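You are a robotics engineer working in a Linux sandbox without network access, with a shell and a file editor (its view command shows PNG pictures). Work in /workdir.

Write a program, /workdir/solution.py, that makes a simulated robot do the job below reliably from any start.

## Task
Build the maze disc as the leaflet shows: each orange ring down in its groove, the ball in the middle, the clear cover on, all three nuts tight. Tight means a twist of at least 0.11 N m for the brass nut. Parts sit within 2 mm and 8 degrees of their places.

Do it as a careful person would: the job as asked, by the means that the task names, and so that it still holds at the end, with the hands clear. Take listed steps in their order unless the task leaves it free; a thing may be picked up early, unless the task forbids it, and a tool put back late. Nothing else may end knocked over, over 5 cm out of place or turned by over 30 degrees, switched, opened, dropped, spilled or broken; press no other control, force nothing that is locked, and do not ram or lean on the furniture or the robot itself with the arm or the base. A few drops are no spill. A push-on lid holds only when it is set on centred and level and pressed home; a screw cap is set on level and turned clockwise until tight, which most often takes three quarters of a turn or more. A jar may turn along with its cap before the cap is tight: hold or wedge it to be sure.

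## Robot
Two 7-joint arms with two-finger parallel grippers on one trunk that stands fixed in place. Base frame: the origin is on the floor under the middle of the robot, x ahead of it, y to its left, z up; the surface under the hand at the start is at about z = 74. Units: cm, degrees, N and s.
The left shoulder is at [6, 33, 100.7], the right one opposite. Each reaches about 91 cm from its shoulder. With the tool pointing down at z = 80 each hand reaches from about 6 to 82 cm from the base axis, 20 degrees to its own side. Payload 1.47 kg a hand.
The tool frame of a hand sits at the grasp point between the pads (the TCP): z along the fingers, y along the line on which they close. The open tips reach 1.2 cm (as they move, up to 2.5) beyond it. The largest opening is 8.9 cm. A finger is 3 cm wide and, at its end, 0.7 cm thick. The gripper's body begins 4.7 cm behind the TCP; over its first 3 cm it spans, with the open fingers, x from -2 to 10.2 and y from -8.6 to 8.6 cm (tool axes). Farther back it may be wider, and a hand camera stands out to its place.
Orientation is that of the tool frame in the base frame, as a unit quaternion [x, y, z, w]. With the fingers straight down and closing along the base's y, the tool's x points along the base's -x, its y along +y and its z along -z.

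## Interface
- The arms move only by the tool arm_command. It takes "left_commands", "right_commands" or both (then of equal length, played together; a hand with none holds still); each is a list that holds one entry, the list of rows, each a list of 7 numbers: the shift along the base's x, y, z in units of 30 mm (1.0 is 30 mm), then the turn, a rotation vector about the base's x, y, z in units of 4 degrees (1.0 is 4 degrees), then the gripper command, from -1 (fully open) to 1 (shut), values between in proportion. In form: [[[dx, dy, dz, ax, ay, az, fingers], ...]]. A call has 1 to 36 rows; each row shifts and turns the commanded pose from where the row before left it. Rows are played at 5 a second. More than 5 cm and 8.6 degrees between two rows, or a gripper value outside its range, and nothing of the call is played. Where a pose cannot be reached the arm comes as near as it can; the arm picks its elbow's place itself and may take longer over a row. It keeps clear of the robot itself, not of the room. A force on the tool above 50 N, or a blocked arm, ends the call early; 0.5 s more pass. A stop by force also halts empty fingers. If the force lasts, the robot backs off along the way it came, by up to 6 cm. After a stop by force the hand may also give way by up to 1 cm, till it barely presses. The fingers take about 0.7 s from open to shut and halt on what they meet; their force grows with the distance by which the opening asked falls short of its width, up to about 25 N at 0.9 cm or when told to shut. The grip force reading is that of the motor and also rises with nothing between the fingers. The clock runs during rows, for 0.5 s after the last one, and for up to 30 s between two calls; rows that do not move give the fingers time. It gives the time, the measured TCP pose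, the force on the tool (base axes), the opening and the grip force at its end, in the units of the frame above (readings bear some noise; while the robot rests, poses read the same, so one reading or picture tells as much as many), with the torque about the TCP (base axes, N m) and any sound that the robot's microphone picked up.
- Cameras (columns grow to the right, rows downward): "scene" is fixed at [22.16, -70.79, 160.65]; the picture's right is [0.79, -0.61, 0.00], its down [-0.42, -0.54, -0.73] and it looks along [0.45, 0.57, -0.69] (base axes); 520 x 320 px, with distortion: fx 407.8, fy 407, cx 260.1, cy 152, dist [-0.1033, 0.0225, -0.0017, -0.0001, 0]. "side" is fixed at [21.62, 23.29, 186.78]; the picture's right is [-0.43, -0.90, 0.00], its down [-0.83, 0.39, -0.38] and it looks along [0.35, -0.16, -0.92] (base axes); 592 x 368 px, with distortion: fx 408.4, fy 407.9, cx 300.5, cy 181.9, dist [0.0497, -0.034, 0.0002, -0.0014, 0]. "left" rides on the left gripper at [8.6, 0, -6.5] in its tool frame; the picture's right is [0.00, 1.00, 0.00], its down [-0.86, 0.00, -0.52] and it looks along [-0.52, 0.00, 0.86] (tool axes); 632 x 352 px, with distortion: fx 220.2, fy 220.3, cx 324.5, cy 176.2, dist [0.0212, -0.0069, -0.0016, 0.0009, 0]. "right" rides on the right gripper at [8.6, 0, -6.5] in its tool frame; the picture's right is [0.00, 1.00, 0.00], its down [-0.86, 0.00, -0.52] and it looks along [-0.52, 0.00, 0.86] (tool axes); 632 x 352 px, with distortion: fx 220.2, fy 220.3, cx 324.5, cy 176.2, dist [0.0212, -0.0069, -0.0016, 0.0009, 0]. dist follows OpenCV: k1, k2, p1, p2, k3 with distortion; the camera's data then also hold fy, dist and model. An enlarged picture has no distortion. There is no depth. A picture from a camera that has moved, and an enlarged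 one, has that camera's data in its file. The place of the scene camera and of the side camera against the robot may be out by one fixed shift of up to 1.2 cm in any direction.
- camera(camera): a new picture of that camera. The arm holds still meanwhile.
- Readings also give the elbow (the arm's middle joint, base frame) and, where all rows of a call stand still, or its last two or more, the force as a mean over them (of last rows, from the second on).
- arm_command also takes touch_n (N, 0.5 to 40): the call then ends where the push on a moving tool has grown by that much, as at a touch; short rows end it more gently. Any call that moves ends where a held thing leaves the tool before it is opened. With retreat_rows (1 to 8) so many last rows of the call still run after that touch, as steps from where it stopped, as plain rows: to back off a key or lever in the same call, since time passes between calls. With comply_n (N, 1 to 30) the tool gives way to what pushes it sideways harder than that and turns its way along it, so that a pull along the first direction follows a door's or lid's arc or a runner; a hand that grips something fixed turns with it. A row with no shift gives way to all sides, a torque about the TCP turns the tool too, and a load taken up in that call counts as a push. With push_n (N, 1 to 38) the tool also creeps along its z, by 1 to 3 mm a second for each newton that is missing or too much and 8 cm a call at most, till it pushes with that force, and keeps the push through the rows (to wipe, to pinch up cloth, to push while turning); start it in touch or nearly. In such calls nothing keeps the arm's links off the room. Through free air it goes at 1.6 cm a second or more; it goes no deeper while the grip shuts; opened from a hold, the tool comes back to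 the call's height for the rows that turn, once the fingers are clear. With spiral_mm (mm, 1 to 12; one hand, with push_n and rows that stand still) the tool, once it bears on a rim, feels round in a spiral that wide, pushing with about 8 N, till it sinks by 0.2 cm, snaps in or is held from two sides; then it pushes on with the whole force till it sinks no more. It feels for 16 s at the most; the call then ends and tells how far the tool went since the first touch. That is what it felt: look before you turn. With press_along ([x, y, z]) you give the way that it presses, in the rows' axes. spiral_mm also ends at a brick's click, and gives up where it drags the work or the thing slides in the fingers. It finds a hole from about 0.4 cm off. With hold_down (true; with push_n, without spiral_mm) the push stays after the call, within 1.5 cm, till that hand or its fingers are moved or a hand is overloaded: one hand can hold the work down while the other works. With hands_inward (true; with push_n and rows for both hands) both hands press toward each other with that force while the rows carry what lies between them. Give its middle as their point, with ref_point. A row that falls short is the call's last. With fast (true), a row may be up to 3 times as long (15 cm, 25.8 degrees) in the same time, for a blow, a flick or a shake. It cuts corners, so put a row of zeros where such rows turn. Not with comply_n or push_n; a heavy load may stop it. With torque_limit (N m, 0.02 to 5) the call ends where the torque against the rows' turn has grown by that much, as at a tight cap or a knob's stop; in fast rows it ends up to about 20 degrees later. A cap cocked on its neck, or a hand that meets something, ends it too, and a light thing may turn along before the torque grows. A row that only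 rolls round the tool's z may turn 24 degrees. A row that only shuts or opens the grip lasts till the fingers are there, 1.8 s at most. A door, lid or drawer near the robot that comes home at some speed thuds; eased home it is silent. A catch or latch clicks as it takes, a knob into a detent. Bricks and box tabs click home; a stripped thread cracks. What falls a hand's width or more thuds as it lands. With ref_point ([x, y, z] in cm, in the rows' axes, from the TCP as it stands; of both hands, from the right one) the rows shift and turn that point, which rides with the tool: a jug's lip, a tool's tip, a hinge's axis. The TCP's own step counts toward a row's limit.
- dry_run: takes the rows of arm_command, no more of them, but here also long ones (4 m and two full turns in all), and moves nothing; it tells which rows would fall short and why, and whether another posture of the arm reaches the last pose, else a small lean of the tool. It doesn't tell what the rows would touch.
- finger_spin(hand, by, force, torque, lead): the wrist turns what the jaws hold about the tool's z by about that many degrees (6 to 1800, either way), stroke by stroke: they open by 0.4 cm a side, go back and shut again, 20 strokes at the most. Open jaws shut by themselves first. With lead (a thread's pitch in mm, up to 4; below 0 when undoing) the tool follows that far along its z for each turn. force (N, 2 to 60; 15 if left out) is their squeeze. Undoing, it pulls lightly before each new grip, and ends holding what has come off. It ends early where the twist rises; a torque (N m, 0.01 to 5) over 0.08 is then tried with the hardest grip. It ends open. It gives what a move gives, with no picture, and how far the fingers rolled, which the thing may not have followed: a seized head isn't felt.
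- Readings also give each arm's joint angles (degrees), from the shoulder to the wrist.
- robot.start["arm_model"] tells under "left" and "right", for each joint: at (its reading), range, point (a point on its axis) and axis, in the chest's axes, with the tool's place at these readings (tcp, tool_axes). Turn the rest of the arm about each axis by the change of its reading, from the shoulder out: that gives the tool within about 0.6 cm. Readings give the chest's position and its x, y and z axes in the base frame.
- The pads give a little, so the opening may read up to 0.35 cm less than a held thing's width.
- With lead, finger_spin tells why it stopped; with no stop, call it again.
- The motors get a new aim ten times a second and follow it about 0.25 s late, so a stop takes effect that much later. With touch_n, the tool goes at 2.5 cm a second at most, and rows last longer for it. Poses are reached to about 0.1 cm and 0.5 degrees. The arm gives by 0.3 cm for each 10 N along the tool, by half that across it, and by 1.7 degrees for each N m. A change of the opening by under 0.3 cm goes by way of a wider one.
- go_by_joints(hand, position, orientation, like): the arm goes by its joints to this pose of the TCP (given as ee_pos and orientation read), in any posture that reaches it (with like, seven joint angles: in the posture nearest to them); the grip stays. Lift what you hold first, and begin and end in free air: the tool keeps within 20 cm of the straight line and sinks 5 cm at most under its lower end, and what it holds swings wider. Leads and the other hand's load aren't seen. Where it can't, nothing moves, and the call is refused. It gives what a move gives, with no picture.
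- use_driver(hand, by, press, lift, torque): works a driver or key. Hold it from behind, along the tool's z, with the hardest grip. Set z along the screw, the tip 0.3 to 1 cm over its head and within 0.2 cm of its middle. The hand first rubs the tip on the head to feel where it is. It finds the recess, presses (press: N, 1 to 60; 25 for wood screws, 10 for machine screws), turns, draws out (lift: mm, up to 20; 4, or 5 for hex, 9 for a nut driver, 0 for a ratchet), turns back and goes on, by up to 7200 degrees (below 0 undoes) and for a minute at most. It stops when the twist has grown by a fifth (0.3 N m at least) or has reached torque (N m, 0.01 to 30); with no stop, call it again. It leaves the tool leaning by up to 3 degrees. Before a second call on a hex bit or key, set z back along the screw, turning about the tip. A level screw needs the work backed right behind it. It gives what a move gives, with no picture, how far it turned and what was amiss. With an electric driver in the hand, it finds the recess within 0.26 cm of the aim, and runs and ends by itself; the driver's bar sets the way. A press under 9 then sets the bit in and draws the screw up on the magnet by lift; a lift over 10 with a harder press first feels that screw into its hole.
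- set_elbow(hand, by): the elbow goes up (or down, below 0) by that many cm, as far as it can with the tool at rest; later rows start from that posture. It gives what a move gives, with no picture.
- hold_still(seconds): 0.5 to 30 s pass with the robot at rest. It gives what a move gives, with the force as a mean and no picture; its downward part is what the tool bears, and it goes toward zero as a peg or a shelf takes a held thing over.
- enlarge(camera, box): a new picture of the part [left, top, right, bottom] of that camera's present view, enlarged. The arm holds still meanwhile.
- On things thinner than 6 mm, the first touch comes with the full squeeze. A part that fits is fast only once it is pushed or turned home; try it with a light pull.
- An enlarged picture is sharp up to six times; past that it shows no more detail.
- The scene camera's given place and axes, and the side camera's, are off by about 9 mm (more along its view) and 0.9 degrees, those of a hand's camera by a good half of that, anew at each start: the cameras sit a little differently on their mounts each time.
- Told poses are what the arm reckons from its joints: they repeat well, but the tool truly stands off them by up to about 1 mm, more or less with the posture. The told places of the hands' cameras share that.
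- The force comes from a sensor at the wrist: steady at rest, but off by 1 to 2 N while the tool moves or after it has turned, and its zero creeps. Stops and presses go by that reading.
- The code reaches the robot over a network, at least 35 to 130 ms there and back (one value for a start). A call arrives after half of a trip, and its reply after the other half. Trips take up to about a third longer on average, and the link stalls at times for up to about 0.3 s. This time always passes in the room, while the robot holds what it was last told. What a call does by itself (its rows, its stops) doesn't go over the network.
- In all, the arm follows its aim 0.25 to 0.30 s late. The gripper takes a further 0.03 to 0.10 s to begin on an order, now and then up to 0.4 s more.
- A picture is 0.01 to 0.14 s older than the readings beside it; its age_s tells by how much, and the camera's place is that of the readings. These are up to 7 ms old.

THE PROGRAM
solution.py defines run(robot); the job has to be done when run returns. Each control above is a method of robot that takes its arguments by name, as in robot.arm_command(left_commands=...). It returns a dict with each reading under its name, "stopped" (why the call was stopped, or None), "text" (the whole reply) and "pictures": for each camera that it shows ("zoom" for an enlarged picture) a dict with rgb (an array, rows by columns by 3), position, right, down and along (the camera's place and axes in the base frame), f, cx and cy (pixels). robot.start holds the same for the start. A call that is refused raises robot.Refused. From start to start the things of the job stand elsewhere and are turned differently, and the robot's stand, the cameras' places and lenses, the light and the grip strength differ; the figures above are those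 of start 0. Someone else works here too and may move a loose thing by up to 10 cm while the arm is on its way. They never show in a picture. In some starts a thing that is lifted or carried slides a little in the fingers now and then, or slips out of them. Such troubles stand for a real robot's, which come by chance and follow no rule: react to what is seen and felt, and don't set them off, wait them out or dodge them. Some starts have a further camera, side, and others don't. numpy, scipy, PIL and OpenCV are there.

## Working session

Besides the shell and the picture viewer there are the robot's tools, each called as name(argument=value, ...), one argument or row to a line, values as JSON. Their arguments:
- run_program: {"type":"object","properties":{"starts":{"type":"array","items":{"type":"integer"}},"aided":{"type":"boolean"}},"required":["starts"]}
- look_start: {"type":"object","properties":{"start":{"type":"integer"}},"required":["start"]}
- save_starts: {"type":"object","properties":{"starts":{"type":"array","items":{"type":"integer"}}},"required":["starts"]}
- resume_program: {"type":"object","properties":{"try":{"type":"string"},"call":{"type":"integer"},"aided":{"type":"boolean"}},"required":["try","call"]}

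Start 0 reads:
clock: 0.0
left_ee_pos: [43.96, 14.36, 99.25]
left_orientation: [0.0, 1.0, 0.001, 0.0]
left_ft_force: [0.0, 0.0, 0.0]
left_wrist_torque: [0.0, 0.0, 0.0]
left_finger_gap: 8.89
left_grip_force: 0.1
left_joint angles: [79.6, -15.4, -48.9, 122.9, -12.5, 67.8, -143.5]
left_elbow: [9.1, 38.1, 129.91]
right_ee_pos: [42.18, -18.95, 108.26]
right_orientation: [-0.001, 1.0, 0.003, -0.001]
right_ft_force: [0.0, 0.0, 0.0]
right_wrist_torque: [0.0, 0.0, 0.0]
right_finger_gap: 8.89
right_grip_force: 0.1
right_joint angles: [81.9, -28.9, -46.8, 115.0, -20.3, 85.8, -139.7]
right_elbow: [8.2, -44.41, 128.09]
chest position: [0.01, 0.01, 100.71]
chest axes: [[1.0, 0.0004, 0.0], [-0.0004, 1.0, 0.0], [0.0, 0.0, 1.0]]
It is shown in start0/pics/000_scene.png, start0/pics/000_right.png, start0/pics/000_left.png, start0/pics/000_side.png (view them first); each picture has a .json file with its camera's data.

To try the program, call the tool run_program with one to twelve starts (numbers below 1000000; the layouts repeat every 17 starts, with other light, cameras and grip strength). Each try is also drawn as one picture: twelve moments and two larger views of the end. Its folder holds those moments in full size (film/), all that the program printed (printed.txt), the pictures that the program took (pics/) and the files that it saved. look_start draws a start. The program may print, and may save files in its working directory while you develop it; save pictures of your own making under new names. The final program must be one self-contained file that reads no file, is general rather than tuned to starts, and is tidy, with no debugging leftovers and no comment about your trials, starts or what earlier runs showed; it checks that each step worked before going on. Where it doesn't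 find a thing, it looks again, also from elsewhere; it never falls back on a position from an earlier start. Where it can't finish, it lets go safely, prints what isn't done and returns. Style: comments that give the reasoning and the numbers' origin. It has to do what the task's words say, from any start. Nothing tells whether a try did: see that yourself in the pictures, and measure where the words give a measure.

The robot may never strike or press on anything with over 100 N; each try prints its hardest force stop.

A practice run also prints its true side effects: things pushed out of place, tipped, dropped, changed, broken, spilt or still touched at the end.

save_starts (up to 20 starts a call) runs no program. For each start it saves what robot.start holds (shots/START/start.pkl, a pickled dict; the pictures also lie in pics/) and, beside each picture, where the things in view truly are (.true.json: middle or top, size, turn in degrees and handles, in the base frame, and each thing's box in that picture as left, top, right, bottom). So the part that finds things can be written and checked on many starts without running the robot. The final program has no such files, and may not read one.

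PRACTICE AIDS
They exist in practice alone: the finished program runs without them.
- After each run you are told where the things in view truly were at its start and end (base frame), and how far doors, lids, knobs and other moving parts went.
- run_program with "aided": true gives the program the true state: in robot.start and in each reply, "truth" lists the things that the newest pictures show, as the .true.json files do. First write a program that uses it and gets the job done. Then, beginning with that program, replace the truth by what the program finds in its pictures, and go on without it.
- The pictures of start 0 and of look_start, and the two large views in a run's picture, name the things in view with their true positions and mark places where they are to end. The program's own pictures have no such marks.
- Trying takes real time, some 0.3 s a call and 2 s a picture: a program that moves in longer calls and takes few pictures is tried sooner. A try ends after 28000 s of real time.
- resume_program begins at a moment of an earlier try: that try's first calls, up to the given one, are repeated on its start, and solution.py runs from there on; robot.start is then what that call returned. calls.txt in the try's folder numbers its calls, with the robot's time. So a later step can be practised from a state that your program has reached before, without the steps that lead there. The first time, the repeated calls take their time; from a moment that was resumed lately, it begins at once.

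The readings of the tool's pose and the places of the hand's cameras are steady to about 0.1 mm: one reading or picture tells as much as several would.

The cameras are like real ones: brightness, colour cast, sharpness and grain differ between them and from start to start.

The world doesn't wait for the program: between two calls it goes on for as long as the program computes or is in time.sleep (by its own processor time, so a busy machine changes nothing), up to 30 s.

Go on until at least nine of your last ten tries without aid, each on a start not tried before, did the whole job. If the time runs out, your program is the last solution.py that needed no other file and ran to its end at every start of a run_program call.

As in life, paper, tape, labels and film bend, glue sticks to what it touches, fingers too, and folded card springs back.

```bash
cd /workdir; ls -laR . | head -50; for f in start0/pics/*.json; do echo $f; cat $f; echo; done; nproc; python3 -c "import cv2, scipy, numpy; print(cv2.__version__, scipy.__version__, numpy.__version__)"
```

```text
.:
total 16
drwxr-xr-x  4 agent agent 4096 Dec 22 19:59 .
drwxr-xr-x 22 root  root  4096 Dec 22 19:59 ..
drwxr-xr-x  2 agent agent 4096 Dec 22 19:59 pics
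drwxr-xr-x  3 agent agent 4096 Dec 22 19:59 start0

./pics:
total 8
drwxr-xr-x 2 agent agent 4096 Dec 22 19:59 .
drwxr-xr-x 4 agent agent 4096 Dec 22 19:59 ..

./start0:
total 12
drwxr-xr-x 3 agent agent 4096 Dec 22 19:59 .
drwxr-xr-x 4 agent agent 4096 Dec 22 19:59 ..
drwxr-xr-x 2 agent agent 4096 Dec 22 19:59 pics

./start0/pics:
total 1216
drwxr-xr-x 2 agent agent   4096 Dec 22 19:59 .
drwxr-xr-x 3 agent agent   4096 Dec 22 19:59 ..
-rw-r--r-- 1 agent agent    272 Jan  1  1970 000_left.json
-rw-r--r-- 1 agent agent 292162 Jan  1  1970 000_left.png
-rw-r--r-- 1 agent agent    274 Jan  1  1970 000_right.json
-rw-r--r-- 1 agent agent 344180 Jan  1  1970 000_right.png
-rw-r--r-- 1 agent agent    277 Jan  1  1970 000_scene.json
-rw-r--r-- 1 agent agent 270703 Jan  1  1970 000_scene.png
-rw-r--r-- 1 agent agent    273 Jan  1  1970 000_side.json
-rw-r--r-- 1 agent agent 301171 Jan  1  1970 000_side.png
start0/pics/000_left.json
{"position": [35.33, 14.34, 105.77], "right": [-0.0011, 1.0, 0.0008], "down": [0.8559, 0.0005, 0.5172], "along": [0.5172, 0.0012, -0.8559], "f": 220.2, "cx": 324.5, "cy": 176.2, "fy": 220.3, "dist": [0.0212, -0.0069, -0.0016, 0.0009, 0], "model": "radial", "age_s": 0.035}
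start0/pics/000_right.json
{"position": [33.61, -19.06, 114.73], "right": [-0.0021, 1.0, 0.0066], "down": [0.8567, -0.0015, 0.5159], "along": [0.5159, 0.0068, -0.8567], "f": 220.2, "cx": 324.5, "cy": 176.2, "fy": 220.3, "dist": [0.0212, -0.0069, -0.0016, 0.0009, 0], "model": "radial", "age_s": 0.045}
start0/pics/000_scene.json
{"position": [22.16, -70.79, 160.65], "right": [0.7888, -0.6147, 0.0], "down": [-0.4211, -0.5404, -0.7285], "along": [0.4478, 0.5746, -0.6851], "f": 407.8, "cx": 260.1, "cy": 152.0, "fy": 407.0, "dist": [-0.1033, 0.0225, -0.0017, -0.0001, 0], "model": "radial", "age_s": 0.023}
start0/pics/000_side.json
{"position": [21.62, 23.29, 186.78], "right": [-0.4276, -0.904, 0.0], "down": [-0.8349, 0.3949, -0.3835], "along": [0.3467, -0.164, -0.9235], "f": 408.4, "cx": 300.5, "cy": 181.9, "fy": 407.9, "dist": [0.0497, -0.034, 0.0002, -0.0014, 0], "model": "radial", "age_s": 0.037}
2
4.12.0 1.16.1 2.3.5
```

View /workdir/start0/pics/000_scene.png

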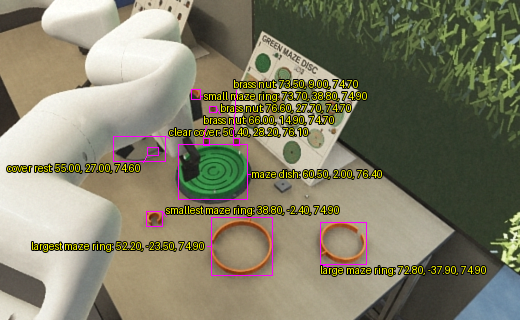

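View /workdir/start0/pics/000_right.png

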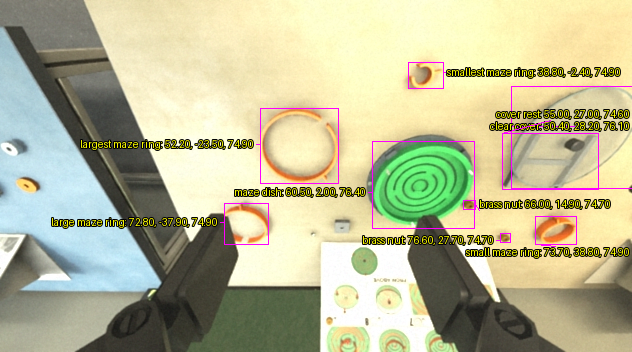

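View /workdir/start0/pics/000_left.png

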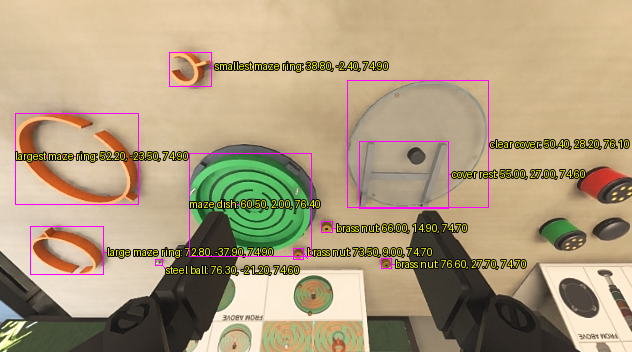

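View /workdir/start0/pics/000_side.png

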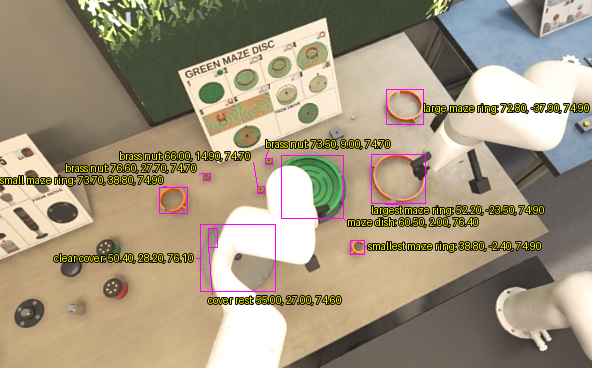

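save_starts(
  starts=[0,1,2,3,4,5,6,7,8,9,10,11,12,13,14,15,16],
)

```text
shots/0: start.pkl, pics/000_scene.true.json, pics/000_right.true.json, pics/000_left.true.json, pics/000_side.true.json
shots/1: start.pkl, pics/000_scene.true.json, pics/000_right.true.json, pics/000_left.true.json, pics/000_side.true.json
shots/2: start.pkl, pics/000_scene.true.json, pics/000_right.true.json, pics/000_left.true.json, pics/000_side.true.json
shots/3: start.pkl, pics/000_scene.true.json, pics/000_right.true.json, pics/000_left.true.json, pics/000_side.true.json
shots/4: start.pkl, pics/000_scene.true.json, pics/000_right.true.json, pics/000_left.true.json, pics/000_side.true.json
shots/5: start.pkl, pics/000_scene.true.json, pics/000_right.true.json, pics/000_left.true.json, pics/000_side.true.json
shots/6: start.pkl, pics/000_scene.true.json, pics/000_right.true.json, pics/000_left.true.json, pics/000_side.true.json
shots/7: start.pkl, pics/000_scene.true.json, pics/000_right.true.json, pics/000_left.true.json, pics/000_side.true.json
shots/8: start.pkl, pics/000_scene.true.json, pics/000_right.true.json, pics/000_left.true.json, pics/000_side.true.json
shots/9: start.pkl, pics/000_scene.true.json, pics/000_right.true.json, pics/000_left.true.json, pics/000_side.true.json
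shots/10: start.pkl, pics/000_scene.true.json, pics/000_right.true.json, pics/000_left.true.json, pics/000_side.true.json
shots/11: start.pkl, pics/000_scene.true.json, pics/000_right.true.json, pics/000_left.true.json, pics/000_side.true.json
shots/12: start.pkl, pics/000_scene.true.json, pics/000_right.true.json, pics/000_left.true.json, pics/000_side.true.json
shots/13: start.pkl, pics/000_scene.true.json, pics/000_right.true.json, pics/000_left.true.json, pics/000_side.true.json
shots/14: start.pkl, pics/000_scene.true.json, pics/000_right.true.json, pics/000_left.true.json, pics/000_side.true.json
shots/15: start.pkl, pics/000_scene.true.json, pics/000_right.true.json, pics/000_left.true.json, pics/000_side.true.json
shots/16: start.pkl, pics/000_scene.true.json, pics/000_right.true.json, pics/000_left.true.json, pics/000_side.true.json
```

```bash
cd /workdir; ls shots/0 shots/0/pics; cat shots/0/pics/000_side.true.json; echo; python3 -c "
import pickle
s=pickle.load(open('shots/0/start.pkl','rb'))
for k,v in s.items():
    if k=='pictures':
        for c,p in v.items(): print(c,{a:(b.shape if a=='rgb' else b) for a,b in p.items()})
    else: print(k,v)
"
```

```text
shots/0:
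pics
start.pkl

shots/0/pics:
000_left.json
000_left.png
000_left.true.json
000_right.json
000_right.png
000_right.true.json
000_scene.json
000_scene.png
000_scene.true.json
000_side.json
000_side.png
000_side.true.json
{"time_s": 0.0, "things": [{"name": "smallest maze ring", "centre": [38.8, -2.4, 74.9], "size": [3.9, 4.0, 1.8], "yaw": 154.0, "tilt": 0, "foot_top_z": [74.0, 75.8], "box": [350, 240, 364, 254]}, {"name": "small maze ring", "centre": [73.7, 38.8, 74.9], "size": [7.6, 7.4, 1.8], "yaw": -110.0, "tilt": 0, "foot_top_z": [74.0, 75.8], "box": [159, 187, 187, 213]}, {"name": "large maze ring", "centre": [72.8, -37.9, 74.9], "size": [11.9, 11.2, 1.8], "yaw": -28.0, "tilt": 0, "foot_top_z": [74.0, 75.8], "box": [386, 89, 423, 124]}, {"name": "largest maze ring", "centre": [52.2, -23.5, 74.9], "size": [15.0, 15.1, 1.8], "yaw": -21.0, "tilt": 0, "foot_top_z": [74.0, 75.8], "box": [371, 154, 425, 203]}, {"name": "steel ball", "centre": [76.3, -21.2, 74.6], "size": [1.2, 1.2, 1.2], "yaw": 94.0, "tilt": 0, "foot_top_z": [74.0, 75.2]}, {"name": "clear cover", "centre": [50.4, 28.2, 76.1], "size": [20.3, 20.3, 1.9], "yaw": -4.0, "tilt": 0, "foot_top_z": [75.2, 77.1], "box": [200, 224, 275, 291]}, {"name": "brass nut", "centre": [76.6, 27.7, 74.7], "size": [2.0, 2.0, 1.5], "yaw": 146.0, "tilt": 0, "foot_top_z": [74.0, 75.5], "box": [203, 173, 210, 180]}, {"name": "brass nut", "centre": [66.0, 14.9, 74.7], "size": [2.0, 2.0, 1.5], "yaw": 161.0, "tilt": 0, "foot_top_z": [74.0, 75.5], "box": [257, 186, 264, 193]}, {"name": "brass nut", "centre": [73.5, 9.0, 74.7], "size": [2.0, 2.0, 1.5], "yaw": 151.0, "tilt": 0, "foot_top_z": [74.0, 75.5], "box": [265, 158, 272, 164]}, {"name": "cover rest", "centre": [55.0, 27.0, 74.6], "size": [12.0, 12.0, 1.2], "yaw": -91.0, "tilt": 0,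 "foot_top_z": [74.0, 75.2], "box": [208, 228, 217, 247]}, {"name": "maze dish", "centre": [60.5, 2.0, 76.4], "size": [20.0, 20.0, 3.7], "yaw": -90.0, "tilt": 0, "foot_top_z": [74.6, 78.3], "box": [281, 155, 343, 218]}]}
stopped None
text clock: 0.0
left_ee_pos: [43.96, 14.36, 99.25]
left_orientation: [0.0, 1.0, 0.001, 0.0]
left_ft_force: [0.0, 0.0, 0.0]
left_wrist_torque: [0.0, 0.0, 0.0]
left_finger_gap: 8.89
left_grip_force: 0.1
left_joint angles: [79.6, -15.4, -48.9, 122.9, -12.5, 67.8, -143.5]
left_elbow: [9.1, 38.1, 129.91]
right_ee_pos: [42.18, -18.95, 108.26]
right_orientation: [-0.001, 1.0, 0.003, -0.001]
right_ft_force: [0.0, 0.0, 0.0]
right_wrist_torque: [0.0, 0.0, 0.0]
right_finger_gap: 8.89
right_grip_force: 0.1
right_joint angles: [81.9, -28.9, -46.8, 115.0, -20.3, 85.8, -139.7]
right_elbow: [8.2, -44.41, 128.09]
chest position: [0.01, 0.01, 100.71]
chest axes: [[1.0, 0.0004, 0.0], [-0.0004, 1.0, 0.0], [0.0, 0.0, 1.0]]
clock 0.0
left_ee_pos [43.96, 14.36, 99.25]
left_orientation [0.0, 1.0, 0.001, 0.0]
left_ft_force [0.0, 0.0, 0.0]
left_wrist_torque [0.0, 0.0, 0.0]
left_finger_gap 8.89
left_grip_force 0.1
left_joint angles [79.6, -15.4, -48.9, 122.9, -12.5, 67.8, -143.5]
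left_elbow [9.1, 38.1, 129.91]
right_ee_pos [42.18, -18.95, 108.26]
right_orientation [-0.001, 1.0, 0.003, -0.001]
right_ft_force [0.0, 0.0, 0.0]
right_wrist_torque [0.0, 0.0, 0.0]
right_finger_gap 8.89
right_grip_force 0.1
right_joint angles [81.9, -28.9, -46.8, 115.0, -20.3, 85.8, -139.7]
right_elbow [8.2, -44.41, 128.09]
chest position [0.01, 0.01, 100.71]
chest axes [[1.0, 0.0004, 0.0], [-0.0004, 1.0, 0.0], [0.0, 0.0, 1.0]]
scene {'position': array([ 22.16, -70.79, 160.65]), 'right': array([ 0.7888, -0.6147,  0.    ]), 'down': array([-0.4211, -0.5404, -0.7285]), 'along': array([ 0.4478,  0.5746, -0.6851]), 'f': 407.8, 'cx': 260.1, 'cy': 152.0, 'fy': 407.0, 'dist': array([-1.033e-01,  2.250e-02, -1.700e-03, -1.000e-04,  0.000e+00]), 'model': 'radial', 'age_s': 0.023, 'rgb': (320, 520, 3)}
right {'position': array([ 33.61, -19.06, 114.73]), 'right': array([-0.0021,  1.    ,  0.0066]), 'down': array([ 0.8567, -0.0015,  0.5159]), 'along': array([ 0.5159,  0.0068, -0.8567]), 'f': 220.2, 'cx': 324.5, 'cy': 176.2, 'fy': 220.3, 'dist': array([ 0.0212, -0.0069, -0.0016,  0.0009,  0.    ]), 'model': 'radial', 'age_s': 0.045, 'rgb': (352, 632, 3)}
left {'position': array([ 35.33,  14.34, 105.77]), 'right': array([-1.1e-03,  1.0e+00,  8.0e-04]), 'down': array([8.559e-01, 5.000e-04, 5.172e-01]), 'along': array([ 0.5172,  0.0012, -0.8559]), 'f': 220.2, 'cx': 324.5, 'cy': 176.2, 'fy': 220.3, 'dist': array([ 0.0212, -0.0069, -0.0016,  0.0009,  0.    ]), 'model': 'radial', 'age_s': 0.035, 'rgb': (352, 632, 3)}
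side {'position': array([ 21.62,  23.29, 186.78]), 'right': array([-0.4276, -0.904 ,  0.    ]), 'down': array([-0.8349,  0.3949, -0.3835]), 'along': array([ 0.3467, -0.164 , -0.9235]), 'f': 408.4, 'cx': 300.5, 'cy': 181.9, 'fy': 407.9, 'dist': array([ 0.0497, -0.034 ,  0.0002, -0.0014,  0.    ]), 'model': 'radial', 'age_s': 0.037, 'rgb': (368, 592, 3)}
arm_model {'left': {'at': [79.64, -15.36, -48.92, 122.9, -12.5, 67.85, -143.48], 'range': [[-175.0, 175.0], [-116.0, 118.0], [-175.0, 175.0], [-3.0, 181.0], [-175.0, 175.0], [-95.0, 178.0], [-175.0, 175.0]], 'point': [[6.0, 33.0, 0.0], [6.0, 33.0, 0.0], [4.6, 40.63, 28.25], [9.1, 38.07, 29.17], [37.87, 18.84, 23.24], [37.87, 18.84, 23.24], [43.98, 14.33, 13.53]], 'axis': [[0.0, 0.0, -1.0], [0.9837, 0.1798, 0.0], [0.0476, -0.2605, -0.9643], [0.5157, 0.8332, -0.1996], [-0.7441, 0.551, 0.3777], [0.5954, 0.8035, 0.0008], [0.0001, -0.001, 1.0]], 'slides': [False, False, False, False, False, False, False], 'tcp': [43.98, 14.34, -1.45], 'tool_axes': [[-1.0, 0.0003, 0.0001], [0.0003, 1.0, 0.001], [-0.0001, 0.001, -1.0]]}, 'right': {'at': [81.86, -28.88, -46.8, 114.97, -20.31, 85.81, -139.7], 'range': [[-175.0, 175.0], [-116.0, 118.0], [-175.0, 175.0], [-3.0, 181.0], [-175.0, 175.0], [-95.0, 178.0], [-175.0, 175.0]], 'point': [[6.0, -33.0, 0.0], [6.0, -33.0, 0.0], [4.0, -47.01, 25.66], [8.23, -44.44, 27.39], [36.42, -24.06, 32.23], [36.42, -24.06, 32.23], [42.19, -19.08, 22.55]], 'axis': [[0.0, 0.0, 1.0], [-0.9899, 0.1416, 0.0], [-0.0684, -0.4782, 0.8756], [-0.5872, 0.7288, 0.3521], [0.76, 0.6462, -0.0699], [-0.6474, 0.7621, 0.0063], [-0.0017, 0.0068, -1.0]], 'slides': [False, False, False, False, False, False, False], 'tcp': [42.17, -18.97, 7.57], 'tool_axes': [[-1.0, -0.0008, 0.0017], [-0.0008, 1.0, 0.0068], [-0.0017, 0.0068, -1.0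]]}}
```

```bash
cd /workdir; cat > tr.py <<'E'
import json,glob,pickle,sys
def truth(s,d='shots'):
    T={}
    for f in sorted(glob.glob(f'{d}/{s}/pics/000_*.true.json')):
        for t in json.load(open(f))['things']:
            T[(t['name'],tuple(t['centre']))]=t
    return list(T.values())
if __name__=='__main__':
  for s in range(17):
    st=pickle.load(open(f'shots/{s}/start.pkl','rb'))
    print(s,list(st['pictures']),st['left_ee_pos'],st['right_ee_pos'],st['chest position'])
    print('   ',' | '.join(f"{t['name'].replace(' maze ring','').replace('brass ','')} {t['centre'][0]:.0f},{t['centre'][1]:.0f},{t['foot_top_z'][0]} y{t['yaw']:.0f}"+(f" s{t['size'][0]}" if s<3 else '') for t in sorted(truth(s),key=lambda t:t['name'])))
E
python3 tr.py
```

```text
0 ['scene', 'right', 'left', 'side'] [43.96, 14.36, 99.25] [42.18, -18.95, 108.26] [0.01, 0.01, 100.71]
    nut 77,28,74.0 y146 s2.0 | nut 66,15,74.0 y161 s2.0 | nut 74,9,74.0 y151 s2.0 | clear cover 50,28,75.2 y-4 s20.3 | cover rest 55,27,74.0 y-91 s12.0 | large 73,-38,74.0 y-28 s11.9 | largest 52,-24,74.0 y-21 s15.0 | maze dish 60,2,74.6 y-90 s20.0 | small 74,39,74.0 y-110 s7.6 | smallest 39,-2,74.0 y154 s3.9 | steel ball 76,-21,74.0 y94 s1.2
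1 ['scene', 'right', 'left', 'side'] [45.04, 10.79, 99.68] [38.42, -25.82, 105.55] [0.01, 0.01, 100.7]
    nut 47,-2,74.0 y-66 s2.0 | nut 86,32,74.0 y-101 s2.0 | nut 73,46,74.0 y92 s2.0 | clear cover 52,28,75.2 y100 s20.3 | cover rest 56,26,74.0 y-101 s12.0 | large 83,-28,74.0 y177 s11.9 | largest 52,-20,74.0 y89 s15.0 | maze dish 60,2,74.6 y-90 s20.0 | small 72,31,74.0 y-57 s7.6 | smallest 55,-42,74.0 y-139 s3.9 | steel ball 69,-18,74.0 y-160 s1.2
2 ['scene', 'right', 'left', 'side'] [29.25, 65.56, 101.38] [45.73, -6.6, 102.43] [-0.01, 0.0, 100.72]
    ball holder 74,1,74.0 y-90 s3.6 | nut 72,48,74.0 y-61 s2.0 | nut 73,62,74.0 y83 s2.0 | nut 71,38,74.0 y-164 s2.0 | clear cover 54,44,75.2 y161 s20.3 | cover rest 56,46,74.0 y-99 s12.0 | lamp module 56,75,74.0 y-90 s5.0 | large 76,-24,74.0 y-75 s11.9 | largest 46,-7,74.0 y129 s15.0 | maze dish 60,17,74.6 y-90 s20.0 | small 84,63,74.0 y-116 s7.6 | smallest 72,-12,74.0 y87 s3.9 | steel ball 46,13,74.0 y35 s1.2 | tower pole 55,85,74.0 y-90 s2.5
3 ['scene', 'right', 'left', 'side'] [42.36, 18.63, 106.43] [40.06, -23.2, 107.98] [-0.0, -0.01, 100.7]
    nut 75,41,74.0 y-150 | nut 86,30,74.0 y128 | nut 66,18,74.0 y125 | clear cover 46,31,73.7 y-68 | cover rest 54,27,74.0 y-95 | large 68,-39,74.0 y98 | largest 44,-19,74.0 y-78 | maze dish 60,2,74.6 y-90 | small 72,29,74.0 y-77 | smallest 43,-34,74.0 y126
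4 ['scene', 'right', 'left', 'side'] [44.88, 66.94, 105.21] [42.59, -17.91, 100.81] [0.01, 0.0, 100.69]
    ball holder 74,-14,74.0 y-90 | nut 65,17,74.0 y-70 | nut 70,20,74.0 y-43 | nut 63,36,74.0 y-88 | clear cover 48,24,74.0 y1 | lamp module 56,60,74.0 y-90 | lamp module 67,59,74.0 y-90 | large 85,-29,74.0 y136 | largest 49,-29,74.0 y-62 | maze dish 60,2,74.6 y-90 | small 89,35,74.0 y-16 | smallest 65,-32,74.0 y-142 | steel ball 73,-7,74.0 y-151 | tower lid 67,70,74.0 y-90 | tower pole 55,70,74.0 y-90
5 ['scene', 'right', 'left', 'side'] [43.28, 31.26, 104.04] [44.55, -12.57, 100.6] [-0.0, -0.01, 100.7]
    ball holder 74,-4,74.0 y-90 | nut 71,28,74.0 y-13 | nut 72,36,74.0 y-33 | nut 68,42,74.0 y-38 | clear cover 46,39,73.6 y49 | cover rest 56,40,74.0 y-82 | large 70,-26,74.0 y-82 | largest 43,-7,74.0 y-90 | maze dish 60,12,74.6 y-90 | small 83,46,74.0 y179 | smallest 54,-20,74.0 y-78 | steel ball 74,16,74.0 y1
6 ['scene', 'right', 'left', 'side'] [33.14, 62.45, 103.32] [44.41, -13.06, 99.04] [-0.0, -0.01, 100.69]
    ball holder 74,-4,74.0 y-90 | nut 76,31,74.0 y-119 | nut 70,41,74.0 y5 | nut 81,36,74.0 y-62 | clear cover 50,37,73.8 y-92 | lamp module 56,70,74.0 y-90 | lamp module 67,69,74.0 y-90 | large 74,-19,74.0 y-1 | largest 44,-9,74.0 y168 | maze dish 60,12,74.6 y-90 | small 86,58,74.0 y-109 | smallest 56,-29,74.0 y71 | steel ball 56,-1,74.0 y166 | tower pole 55,80,74.0 y-90
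7 ['scene', 'right', 'left', 'side'] [43.2, 25.33, 107.15] [42.26, -18.89, 101.82] [0.01, 0.02, 100.68]
    ball holder 74,-4,74.0 y-90 | nut 46,9,74.0 y-38 | nut 75,38,74.0 y-144 | nut 67,37,74.0 y104 | clear cover 48,43,73.6 y139 | cover rest 53,35,74.0 y-99 | large 80,-24,74.0 y-95 | largest 50,-12,74.0 y141 | maze dish 60,12,74.6 y-90 | small 84,58,74.0 y-87 | smallest 42,-29,74.0 y6 | steel ball 75,19,74.0 y-61
8 ['scene', 'right', 'left', 'side'] [33.5, 62.11, 102.02] [42.39, -18.52, 105.14] [-0.0, -0.01, 100.7]
    nut 71,36,74.0 y-110 | nut 83,50,74.0 y-147 | nut 76,38,74.0 y-153 | clear cover 54,43,75.2 y21 | cover rest 56,45,74.0 y-64 | lamp module 61,75,74.0 y-90 | large 84,-25,74.0 y-157 | largest 56,-11,74.0 y-74 | small 74,48,74.0 y94 | smallest 60,-30,74.0 y-53 | steel ball 68,-9,74.0 y-169 | tower pole 60,85,74.0 y-90
9 ['scene', 'right', 'left', 'side'] [37.02, 12.69, 108.3] [41.0, -21.46, 109.35] [-0.01, -0.01, 100.7]
    nut 63,26,74.0 y-69 | nut 45,12,74.0 y-64 | nut 77,38,74.0 y109 | clear cover 44,38,75.2 y8 | cover rest 49,37,74.0 y-89 | large 76,-23,74.0 y-89 | largest 51,-13,74.0 y-63 | maze dish 60,12,74.6 y-90 | small 74,52,74.0 y-117 | smallest 54,-33,74.0 y-61 | steel ball 55,-26,74.0 y-139
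10 ['scene', 'right', 'left', 'side'] [44.98, 10.67, 102.75] [44.04, -24.38, 107.42] [0.02, -0.0, 100.72]
    nut 75,32,74.0 y-153 | nut 72,16,74.0 y-54 | nut 44,11,74.0 y-20 | clear cover 56,29,75.2 y105 | cover rest 61,24,74.0 y-94 | large 56,-42,74.0 y-117 | largest 59,-21,74.0 y-55 | maze dish 60,2,74.6 y-90 | small 79,47,74.0 y25 | smallest 70,-35,74.0 y165 | steel ball 74,-24,74.0 y126
11 ['scene', 'right', 'left', 'side'] [49.41, 60.93, 103.07] [48.29, -30.23, 102.07] [0.01, -0.0, 100.69]
    ball holder 74,-14,74.0 y-90 | nut 74,12,74.0 y137 | nut 72,18,74.0 y-124 | nut 84,32,74.0 y-164 | clear cover 51,32,73.9 y-16 | lamp module 56,60,74.0 y-90 | lamp module 67,59,74.0 y-90 | large 74,-40,74.0 y-66 | largest 54,-22,74.0 y-158 | maze dish 60,2,74.6 y-90 | small 73,37,74.0 y8 | smallest 53,-42,74.0 y-169 | steel ball 49,-35,74.0 y41 | tower lid 67,70,74.0 y-90 | tower pole 55,70,74.0 y-90
12 ['scene', 'right', 'left', 'side'] [49.32, 24.8, 99.11] [44.05, -14.24, 104.91] [-0.01, -0.0, 100.7]
    ball holder 74,-4,74.0 y-90 | nut 76,26,74.0 y28 | nut 75,38,74.0 y138 | nut 67,27,74.0 y-121 | clear cover 53,49,74.0 y97 | cover rest 55,39,74.0 y-84 | large 68,-34,74.0 y-111 | largest 51,-12,74.0 y-44 | leaflet 89,13,74.0 y-90 | maze dish 60,12,74.6 y-90 | small 88,51,74.0 y107 | smallest 52,-31,74.0 y-123 | steel ball 74,16,74.0 y-57
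13 ['scene', 'right', 'left', 'side'] [42.82, 17.65, 100.93] [41.61, -20.17, 103.96] [0.02, 0.0, 100.71]
    ball holder 74,6,74.0 y-90 | nut 66,7,74.0 y86 | nut 75,17,74.0 y123 | nut 76,35,74.0 y-78 | clear cover 55,49,75.2 y17 | cover rest 58,42,74.0 y-106 | large 74,-22,74.0 y127 | largest 48,-4,74.0 y-66 | maze dish 60,22,74.6 y-90 | small 74,61,74.0 y-100 | smallest 56,-25,74.0 y-141 | steel ball 63,-4,74.0 y163
14 ['scene', 'right', 'left', 'side'] [45.88, 27.3, 100.82] [38.03, -9.27, 106.94] [0.01, -0.01, 100.69]
    ball holder 74,6,74.0 y-90 | nut 75,35,74.0 y32 | nut 66,38,74.0 y137 | nut 72,40,74.0 y146 | clear cover 56,55,73.7 y-110 | cover rest 55,41,74.0 y-77 | large 81,-21,74.0 y73 | largest 59,-1,74.0 y89 | maze dish 60,22,74.6 y-90 | small 78,61,74.0 y103 | smallest 46,-18,74.0 y-30 | steel ball 68,-24,74.0 y9
15 ['scene', 'right', 'left', 'side'] [37.92, 9.83, 109.3] [42.01, -19.47, 103.39] [0.01, 0.0, 100.69]
    nut 44,14,74.0 y172 | nut 71,24,74.0 y-1 | nut 75,27,74.0 y-72 | clear cover 51,40,73.9 y-28 | large 73,-31,74.0 y0 | largest 54,-12,74.0 y-129 | maze dish 60,12,74.6 y-90 | small 86,38,74.0 y-20 | smallest 46,-34,74.0 y141 | steel ball 74,-12,74.0 y-123
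16 ['scene', 'right', 'left', 'side'] [43.59, 15.49, 101.55] [42.1, -19.1, 101.56] [0.01, 0.0, 100.7]
    ball holder 74,-4,74.0 y-90 | nut 76,4,74.0 y32 | nut 67,42,74.0 y169 | nut 73,30,74.0 y-156 | clear cover 53,42,75.2 y85 | cover rest 56,41,74.0 y-81 | large 59,-16,74.0 y-55 | largest 38,-5,74.0 y33 | maze dish 60,12,74.6 y-90 | small 84,45,74.0 y95 | smallest 59,-33,74.0 y-58 | steel ball 67,-2,74.0 y-68
```

```bash
cd /workdir; python3 -c "
from tr import *
for s in range(17):
  for t in truth(s):
    if t['name'] in('clear cover','cover rest'): print(s,t['name'],t['centre'],t['size'],t['yaw'],t['tilt'],t['foot_top_z'])
"
cat > mont.py <<'E'
import sys,cv2,numpy as np
def mont(files,out,cols,w=None):
    ims=[cv2.imread(f) if isinstance(f,str) else f for f in files]
    if w: ims=[cv2.resize(i,(w,int(i.shape[0]*w/i.shape[1])),interpolation=cv2.INTER_AREA if i.shape[1]>w else cv2.INTER_CUBIC) for i in ims]
    H=max(i.shape[0] for i in ims);W=max(i.shape[1] for i in ims)
    rows=(len(ims)+cols-1)//cols
    M=np.zeros((rows*H,cols*W,3),np.uint8)
    for k,i in enumerate(ims):
        M[k//cols*H:k//cols*H+i.shape[0],k%cols*W:k%cols*W+i.shape[1]]=i
    cv2.imwrite(out,M)
if __name__=='__main__':
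    mont(sys.argv[4:],sys.argv[1],int(sys.argv[2]),int(sys.argv[3]) or None)
E
python3 mont.py /tmp/m.png 3 0 shots/{1,2,3,4,5,6,7,8,9}/pics/000_side.png
```

```text
0 clear cover [50.4, 28.2, 76.1] [20.3, 20.3, 1.9] -4.0 0 [75.2, 77.1]
0 cover rest [55.0, 27.0, 74.6] [12.0, 12.0, 1.2] -91.0 0 [74.0, 75.2]
1 clear cover [52.0, 28.1, 76.1] [20.3, 20.3, 1.9] 100.0 0 [75.2, 77.1]
1 cover rest [56.4, 26.4, 74.6] [12.0, 12.0, 1.2] -101.0 0 [74.0, 75.2]
2 clear cover [54.3, 44.3, 76.1] [20.3, 20.3, 1.9] 161.0 0 [75.2, 77.1]
2 cover rest [55.8, 45.8, 74.6] [12.0, 12.0, 1.2] -99.0 0 [74.0, 75.2]
3 clear cover [45.9, 31.3, 75.9] [20.3, 20.3, 1.9] -68.0 6 [73.7, 78.2]
3 cover rest [53.8, 26.9, 74.6] [12.0, 12.0, 1.2] -95.0 0 [74.0, 75.2]
4 clear cover [47.7, 24.4, 76.0] [20.3, 20.3, 1.9] 1.0 6 [74.0, 77.9]
5 clear cover [46.4, 39.1, 75.8] [20.3, 20.3, 1.9] 49.0 5 [73.6, 78.0]
5 cover rest [56.1, 39.8, 74.6] [12.0, 12.0, 1.2] -82.0 0 [74.0, 75.2]
6 clear cover [50.5, 36.7, 75.8] [20.3, 20.3, 1.9] -92.0 5 [73.8, 77.8]
7 clear cover [48.3, 42.7, 76.1] [20.3, 20.3, 1.9] 139.0 6 [73.6, 78.6]
7 cover rest [52.8, 35.2, 74.6] [12.0, 12.0, 1.2] -99.0 0 [74.0, 75.2]
8 clear cover [54.4, 42.8, 76.1] [20.3, 20.3, 1.9] 21.0 0 [75.2, 77.1]
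8 cover rest [56.4, 45.1, 74.6] [12.0, 12.0, 1.2] -64.0 0 [74.0, 75.2]
9 clear cover [44.3, 37.7, 76.1] [20.3, 20.3, 1.9] 8.0 0 [75.2, 77.1]
9 cover rest [48.9, 37.3, 74.6] [12.0, 12.0, 1.2] -89.0 0 [74.0, 75.2]
10 clear cover [55.8, 28.7, 76.1] [20.3, 20.3, 1.9] 105.0 0 [75.2, 77.1]
10 cover rest [60.6, 23.9, 74.6] [12.0, 12.0, 1.2] -94.0 0 [74.0, 75.2]
11 clear cover [51.0, 32.3, 75.9] [20.3, 20.3, 1.9] -16.0 5 [73.9, 77.9]
12 clear cover [52.7, 49.0, 75.8] [20.3, 20.3, 1.9] 97.0 5 [74.0, 77.6]
12 cover rest [54.7, 38.8, 74.6] [12.0, 12.0, 1.2] -84.0 0 [74.0, 75.2]
13 clear cover [55.0, 48.9, 76.1] [20.3, 20.3, 1.9] 17.0 0 [75.2, 77.1]
13 cover rest [58.3, 42.4, 74.6] [12.0, 12.0, 1.2] -106.0 0 [74.0, 75.2]
14 clear cover [55.5, 54.8, 75.6] [20.3, 20.3, 1.9] -110.0 4 [73.7, 77.5]
14 cover rest [55.4, 40.7, 74.6] [12.0, 12.0, 1.2] -77.0 0 [74.0, 75.2]
15 clear cover [51.3, 39.7, 76.1] [20.3, 20.3, 1.9] -28.0 7 [73.9, 78.4]
16 clear cover [52.6, 42.0, 76.1] [20.3, 20.3, 1.9] 85.0 0 [75.2, 77.1]
16 cover rest [56.1, 41.1, 74.6] [12.0, 12.0, 1.2] -81.0 0 [74.0, 75.2]
```

View /tmp/m.png

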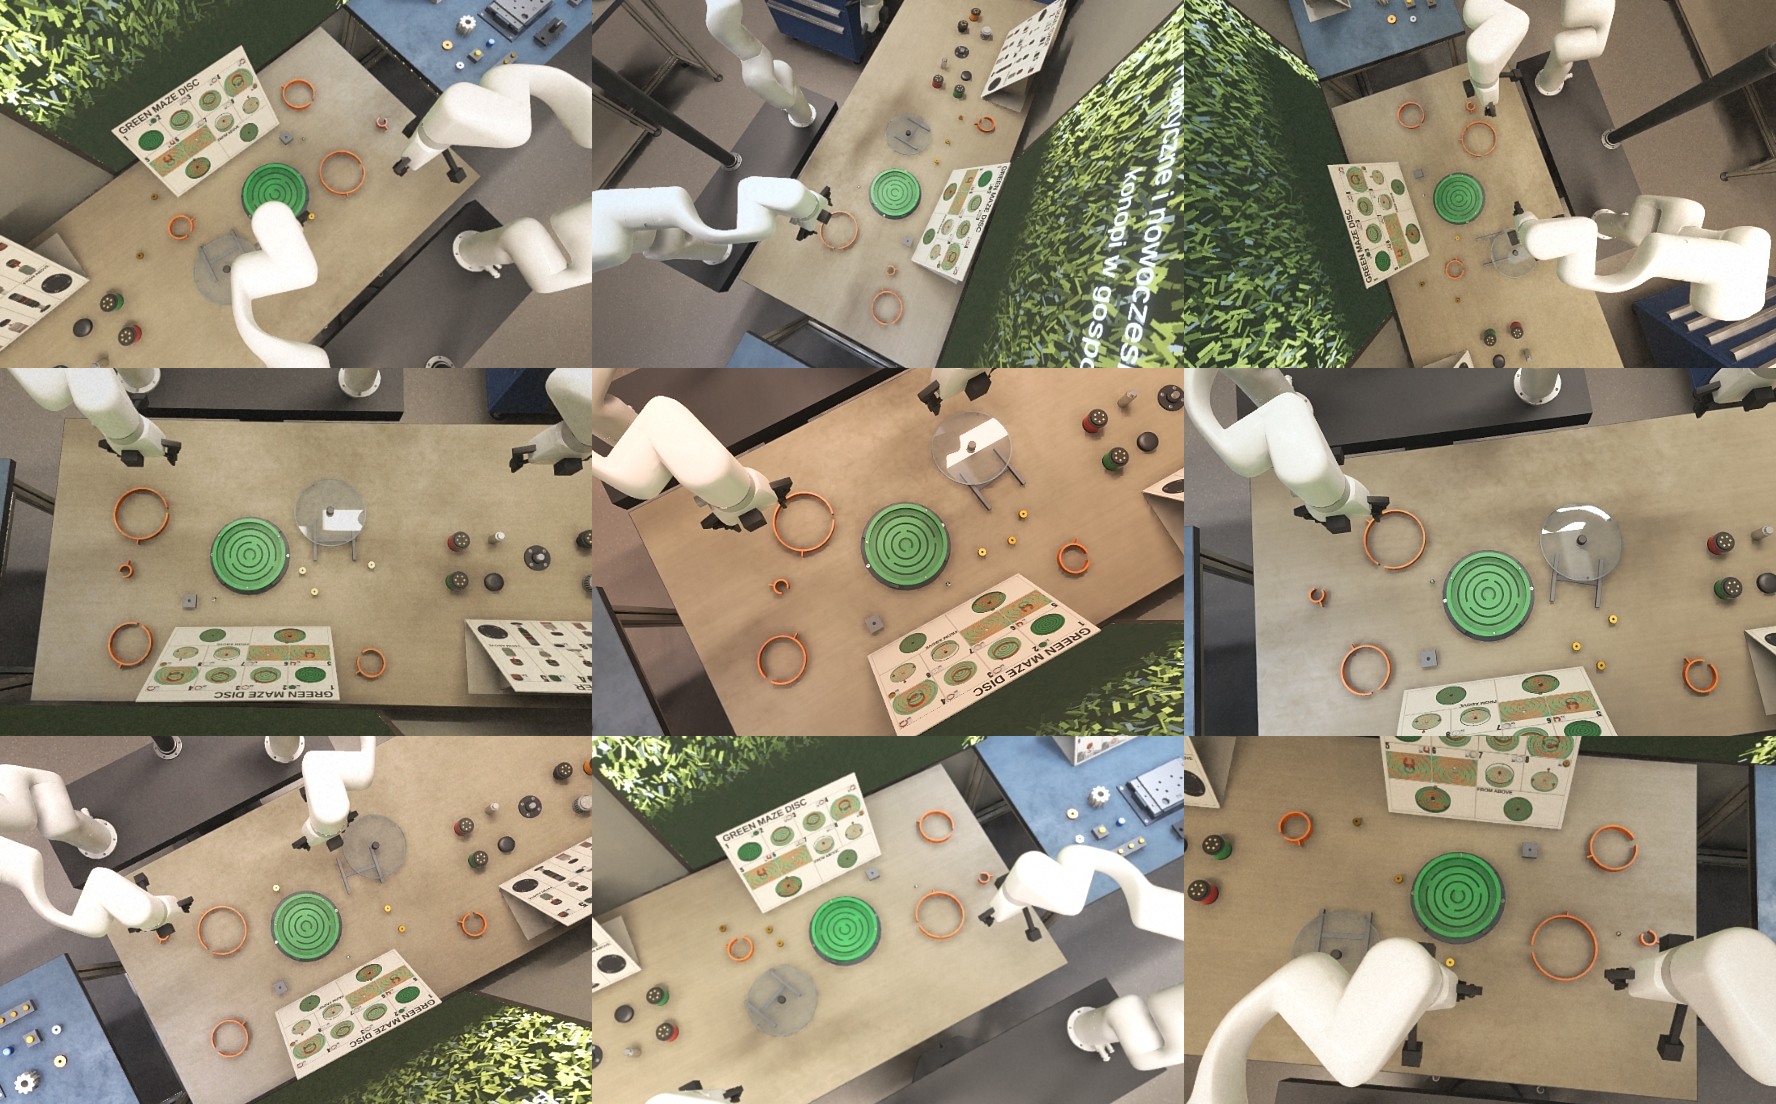

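```bash
cd /workdir; cat > solution.py <<'E'
import numpy as np, cv2, pickle
def run(robot):
    def sv(n,r):
        p=r['pictures']; k=list(p)[0]
        print(n,list(p),{a:(b.shape if a=='rgb' else b) for a,b in p[k].items()})
        cv2.imwrite(n+'.png',p[k]['rgb'][...,::-1])
    r=robot.enlarge(camera='side',box=[175,10,345,150]); sv('leaf',r)
    print(r['text'])
    r=robot.enlarge(camera='side',box=[180,40,260,110]); sv('leafa',r)
    r=robot.enlarge(camera='side',box=[250,15,340,90]); sv('leafb',r)
    r=robot.enlarge(camera='side',box=[195,85,285,150]); sv('leafc',r)
    r=robot.enlarge(camera='side',box=[260,65,345,130]); sv('leafd',r)
    r=robot.enlarge(camera='scene',box=[235,25,375,190]); sv('leafs',r)
    r=robot.enlarge(camera='right',box=[360,130,490,235]); sv('dish',r)
    r=robot.camera(camera='right'); sv('r',r)
    print(r['text'])
E
```

```text
(no output)
```

run_program(
  starts=[0],
)

```text
start 0: the program ran to its end; ended at 1 s after 8 calls; force stops 0; side effects: none; picture: runs/002_start0/film.png
truly, at the start (base frame, cm): smallest maze ring middle [38.8, -2.4, 74.9], turned 154.0 degrees; small maze ring middle [73.7, 38.8, 74.9], turned -110.0 degrees; large maze ring middle [72.8, -37.9, 74.9], turned -28.0 degrees; largest maze ring middle [52.2, -23.5, 74.9], turned -21.0 degrees; steel ball middle [76.3, -21.2, 74.6], turned 94.0 degrees; clear cover middle [50.4, 28.2, 76.1], turned -4.0 degrees; brass nut middle [76.6, 27.7, 74.7], turned 146.0 degrees; brass nut middle [66.0, 14.9, 74.7], turned 161.0 degrees; brass nut middle [73.5, 9.0, 74.7], turned 151.0 degrees; cover rest middle [55.0, 27.0, 74.6], turned -91.0 degrees; maze dish middle [60.5, 2.0, 76.4], turned -90.0 degrees
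truly, at the end (base frame, cm): smallest maze ring middle [38.8, -2.4, 74.9], turned 154.0 degrees; small maze ring middle [73.7, 38.8, 74.9], turned -110.0 degrees; large maze ring middle [72.8, -37.9, 74.9], turned -28.0 degrees; largest maze ring middle [52.2, -23.5, 74.9], turned -21.0 degrees; steel ball middle [76.3, -21.2, 74.6], turned 94.0 degrees; clear cover middle [50.4, 28.2, 76.1], turned -4.0 degrees; brass nut middle [76.6, 27.7, 74.7], turned 146.0 degrees; brass nut middle [66.0, 14.9, 74.7], turned 161.0 degrees; brass nut middle [73.5, 9.0, 74.7], turned 151.0 degrees; cover rest middle [55.0, 27.0, 74.6], turned -91.0 degrees; maze dish middle [60.5, 2.0, 76.4], turned -90.0 degrees
leaf ['zoom'] {'position': array([ 21.62,  23.29, 186.78]), 'right': array([-0.4276, -0.904 ,  0.    ]), 'down': array([-0.8349,  0.3949, -0.3835]), 'along': array([ 0.3467, -0.164 , -0.9235]), 'f': 1095.7, 'cx': 403.6, 'cy': 458.3, 'age_s': 0.05, 'rgb': (373, 592, 3)}
2.68 times; it has an f, cx and cy of its own
leafa ['zoom'] {'position': array([ 21.62,  23.29, 186.78]), 'right': array([-0.4276, -0.904 ,  0.    ]), 'down': array([-0.8349,  0.3949, -0.3835]), 'along': array([ 0.3467, -0.164 , -0.9235]), 'f': 2187.5, 'cx': 724.1, 'cy': 756.2, 'age_s': 0.027, 'rgb': (373, 592, 3)}
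leafb ['zoom'] {'position': array([ 21.62,  23.29, 186.78]), 'right': array([-0.4276, -0.904 ,  0.    ]), 'down': array([-0.8349,  0.3949, -0.3835]), 'along': array([ 0.3467, -0.164 , -0.9235]), 'f': 2054.5, 'cx': 323.1, 'cy': 834.7, 'age_s': 0.028, 'rgb': (373, 592, 3)}
leafc ['zoom'] {'position': array([ 21.62,  23.29, 186.78]), 'right': array([-0.4276, -0.904 ,  0.    ]), 'down': array([-0.8349,  0.3949, -0.3835]), 'along': array([ 0.3467, -0.164 , -0.9235]), 'f': 2347.7, 'cx': 642.0, 'cy': 556.0, 'age_s': 0.038, 'rgb': (373, 592, 3)}
leafd ['zoom'] {'position': array([ 21.62,  23.29, 186.78]), 'right': array([-0.4276, -0.904 ,  0.    ]), 'down': array([-0.8349,  0.3949, -0.3835]), 'along': array([ 0.3467, -0.164 , -0.9235]), 'f': 2353.4, 'cx': 284.3, 'cy': 672.1, 'age_s': 0.038, 'rgb': (373, 592, 3)}
leafs ['zoom'] {'position': array([ 22.16, -70.79, 160.65]), 'right': array([ 0.7888, -0.6147,  0.    ]), 'down': array([-0.4211, -0.5404, -0.7285]), 'along': array([ 0.4478,  0.5746, -0.6851]), 'f': 780.1, 'cx': 172.4, 'cy': 247.3, 'age_s': 0.034, 'rgb': (321, 520, 3)}
dish ['zoom'] {'position': array([ 33.6 , -19.07, 114.73]), 'right': array([-0.0017,  1.    ,  0.0066]), 'down': array([ 0.8567, -0.0019,  0.5158]), 'along': array([ 0.5159,  0.0066, -0.8567]), 'f': 738.1, 'cx': -17.7, 'cy': 154.2, 'age_s': 0.023, 'rgb': (351, 632, 3)}
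r ['right'] {'position': array([ 33.6 , -19.07, 114.73]), 'right': array([-0.0018,  1.    ,  0.0066]), 'down': array([ 0.8567, -0.0019,  0.5159]), 'along': array([ 0.5159,  0.0066, -0.8567]), 'f': 220.2, 'cx': 324.5, 'cy': 176.2, 'fy': 220.3, 'dist': array([ 0.0212, -0.0069, -0.0016,  0.0009,  0.    ]), 'model': 'radial', 'age_s': 0.024, 'rgb': (352, 632, 3)}
taken
```

```bash
cd /workdir; ls -R runs/002_start0 | head -50; cd runs/002_start0; python3 ../../mont.py /tmp/m.png 2 900 leafa.png leafb.png leafc.png leafd.png leafs.png dish.png
```

```text
runs/002_start0:
calls.txt
dish.png
film
film.png
leaf.png
leafa.png
leafb.png
leafc.png
leafd.png
leafs.png
pics
printed.txt
r.png
solution.py

runs/002_start0/film:
00_0s.png
01_0s.png
02_0s.png
03_0s.png
04_0s.png
05_0s.png
06_1s.png
07_1s.png
08_1s.png
09_1s.png
10_1s.png
11_1s.png

runs/002_start0/pics:
000_left.json
000_left.png
000_right.json
000_right.png
000_scene.json
000_scene.png
000_side.json
000_side.png
001_zoom.json
001_zoom.png
002_zoom.json
002_zoom.png
003_zoom.json
003_zoom.png
004_zoom.json
004_zoom.png
005_zoom.json
005_zoom.png
006_zoom.json
```

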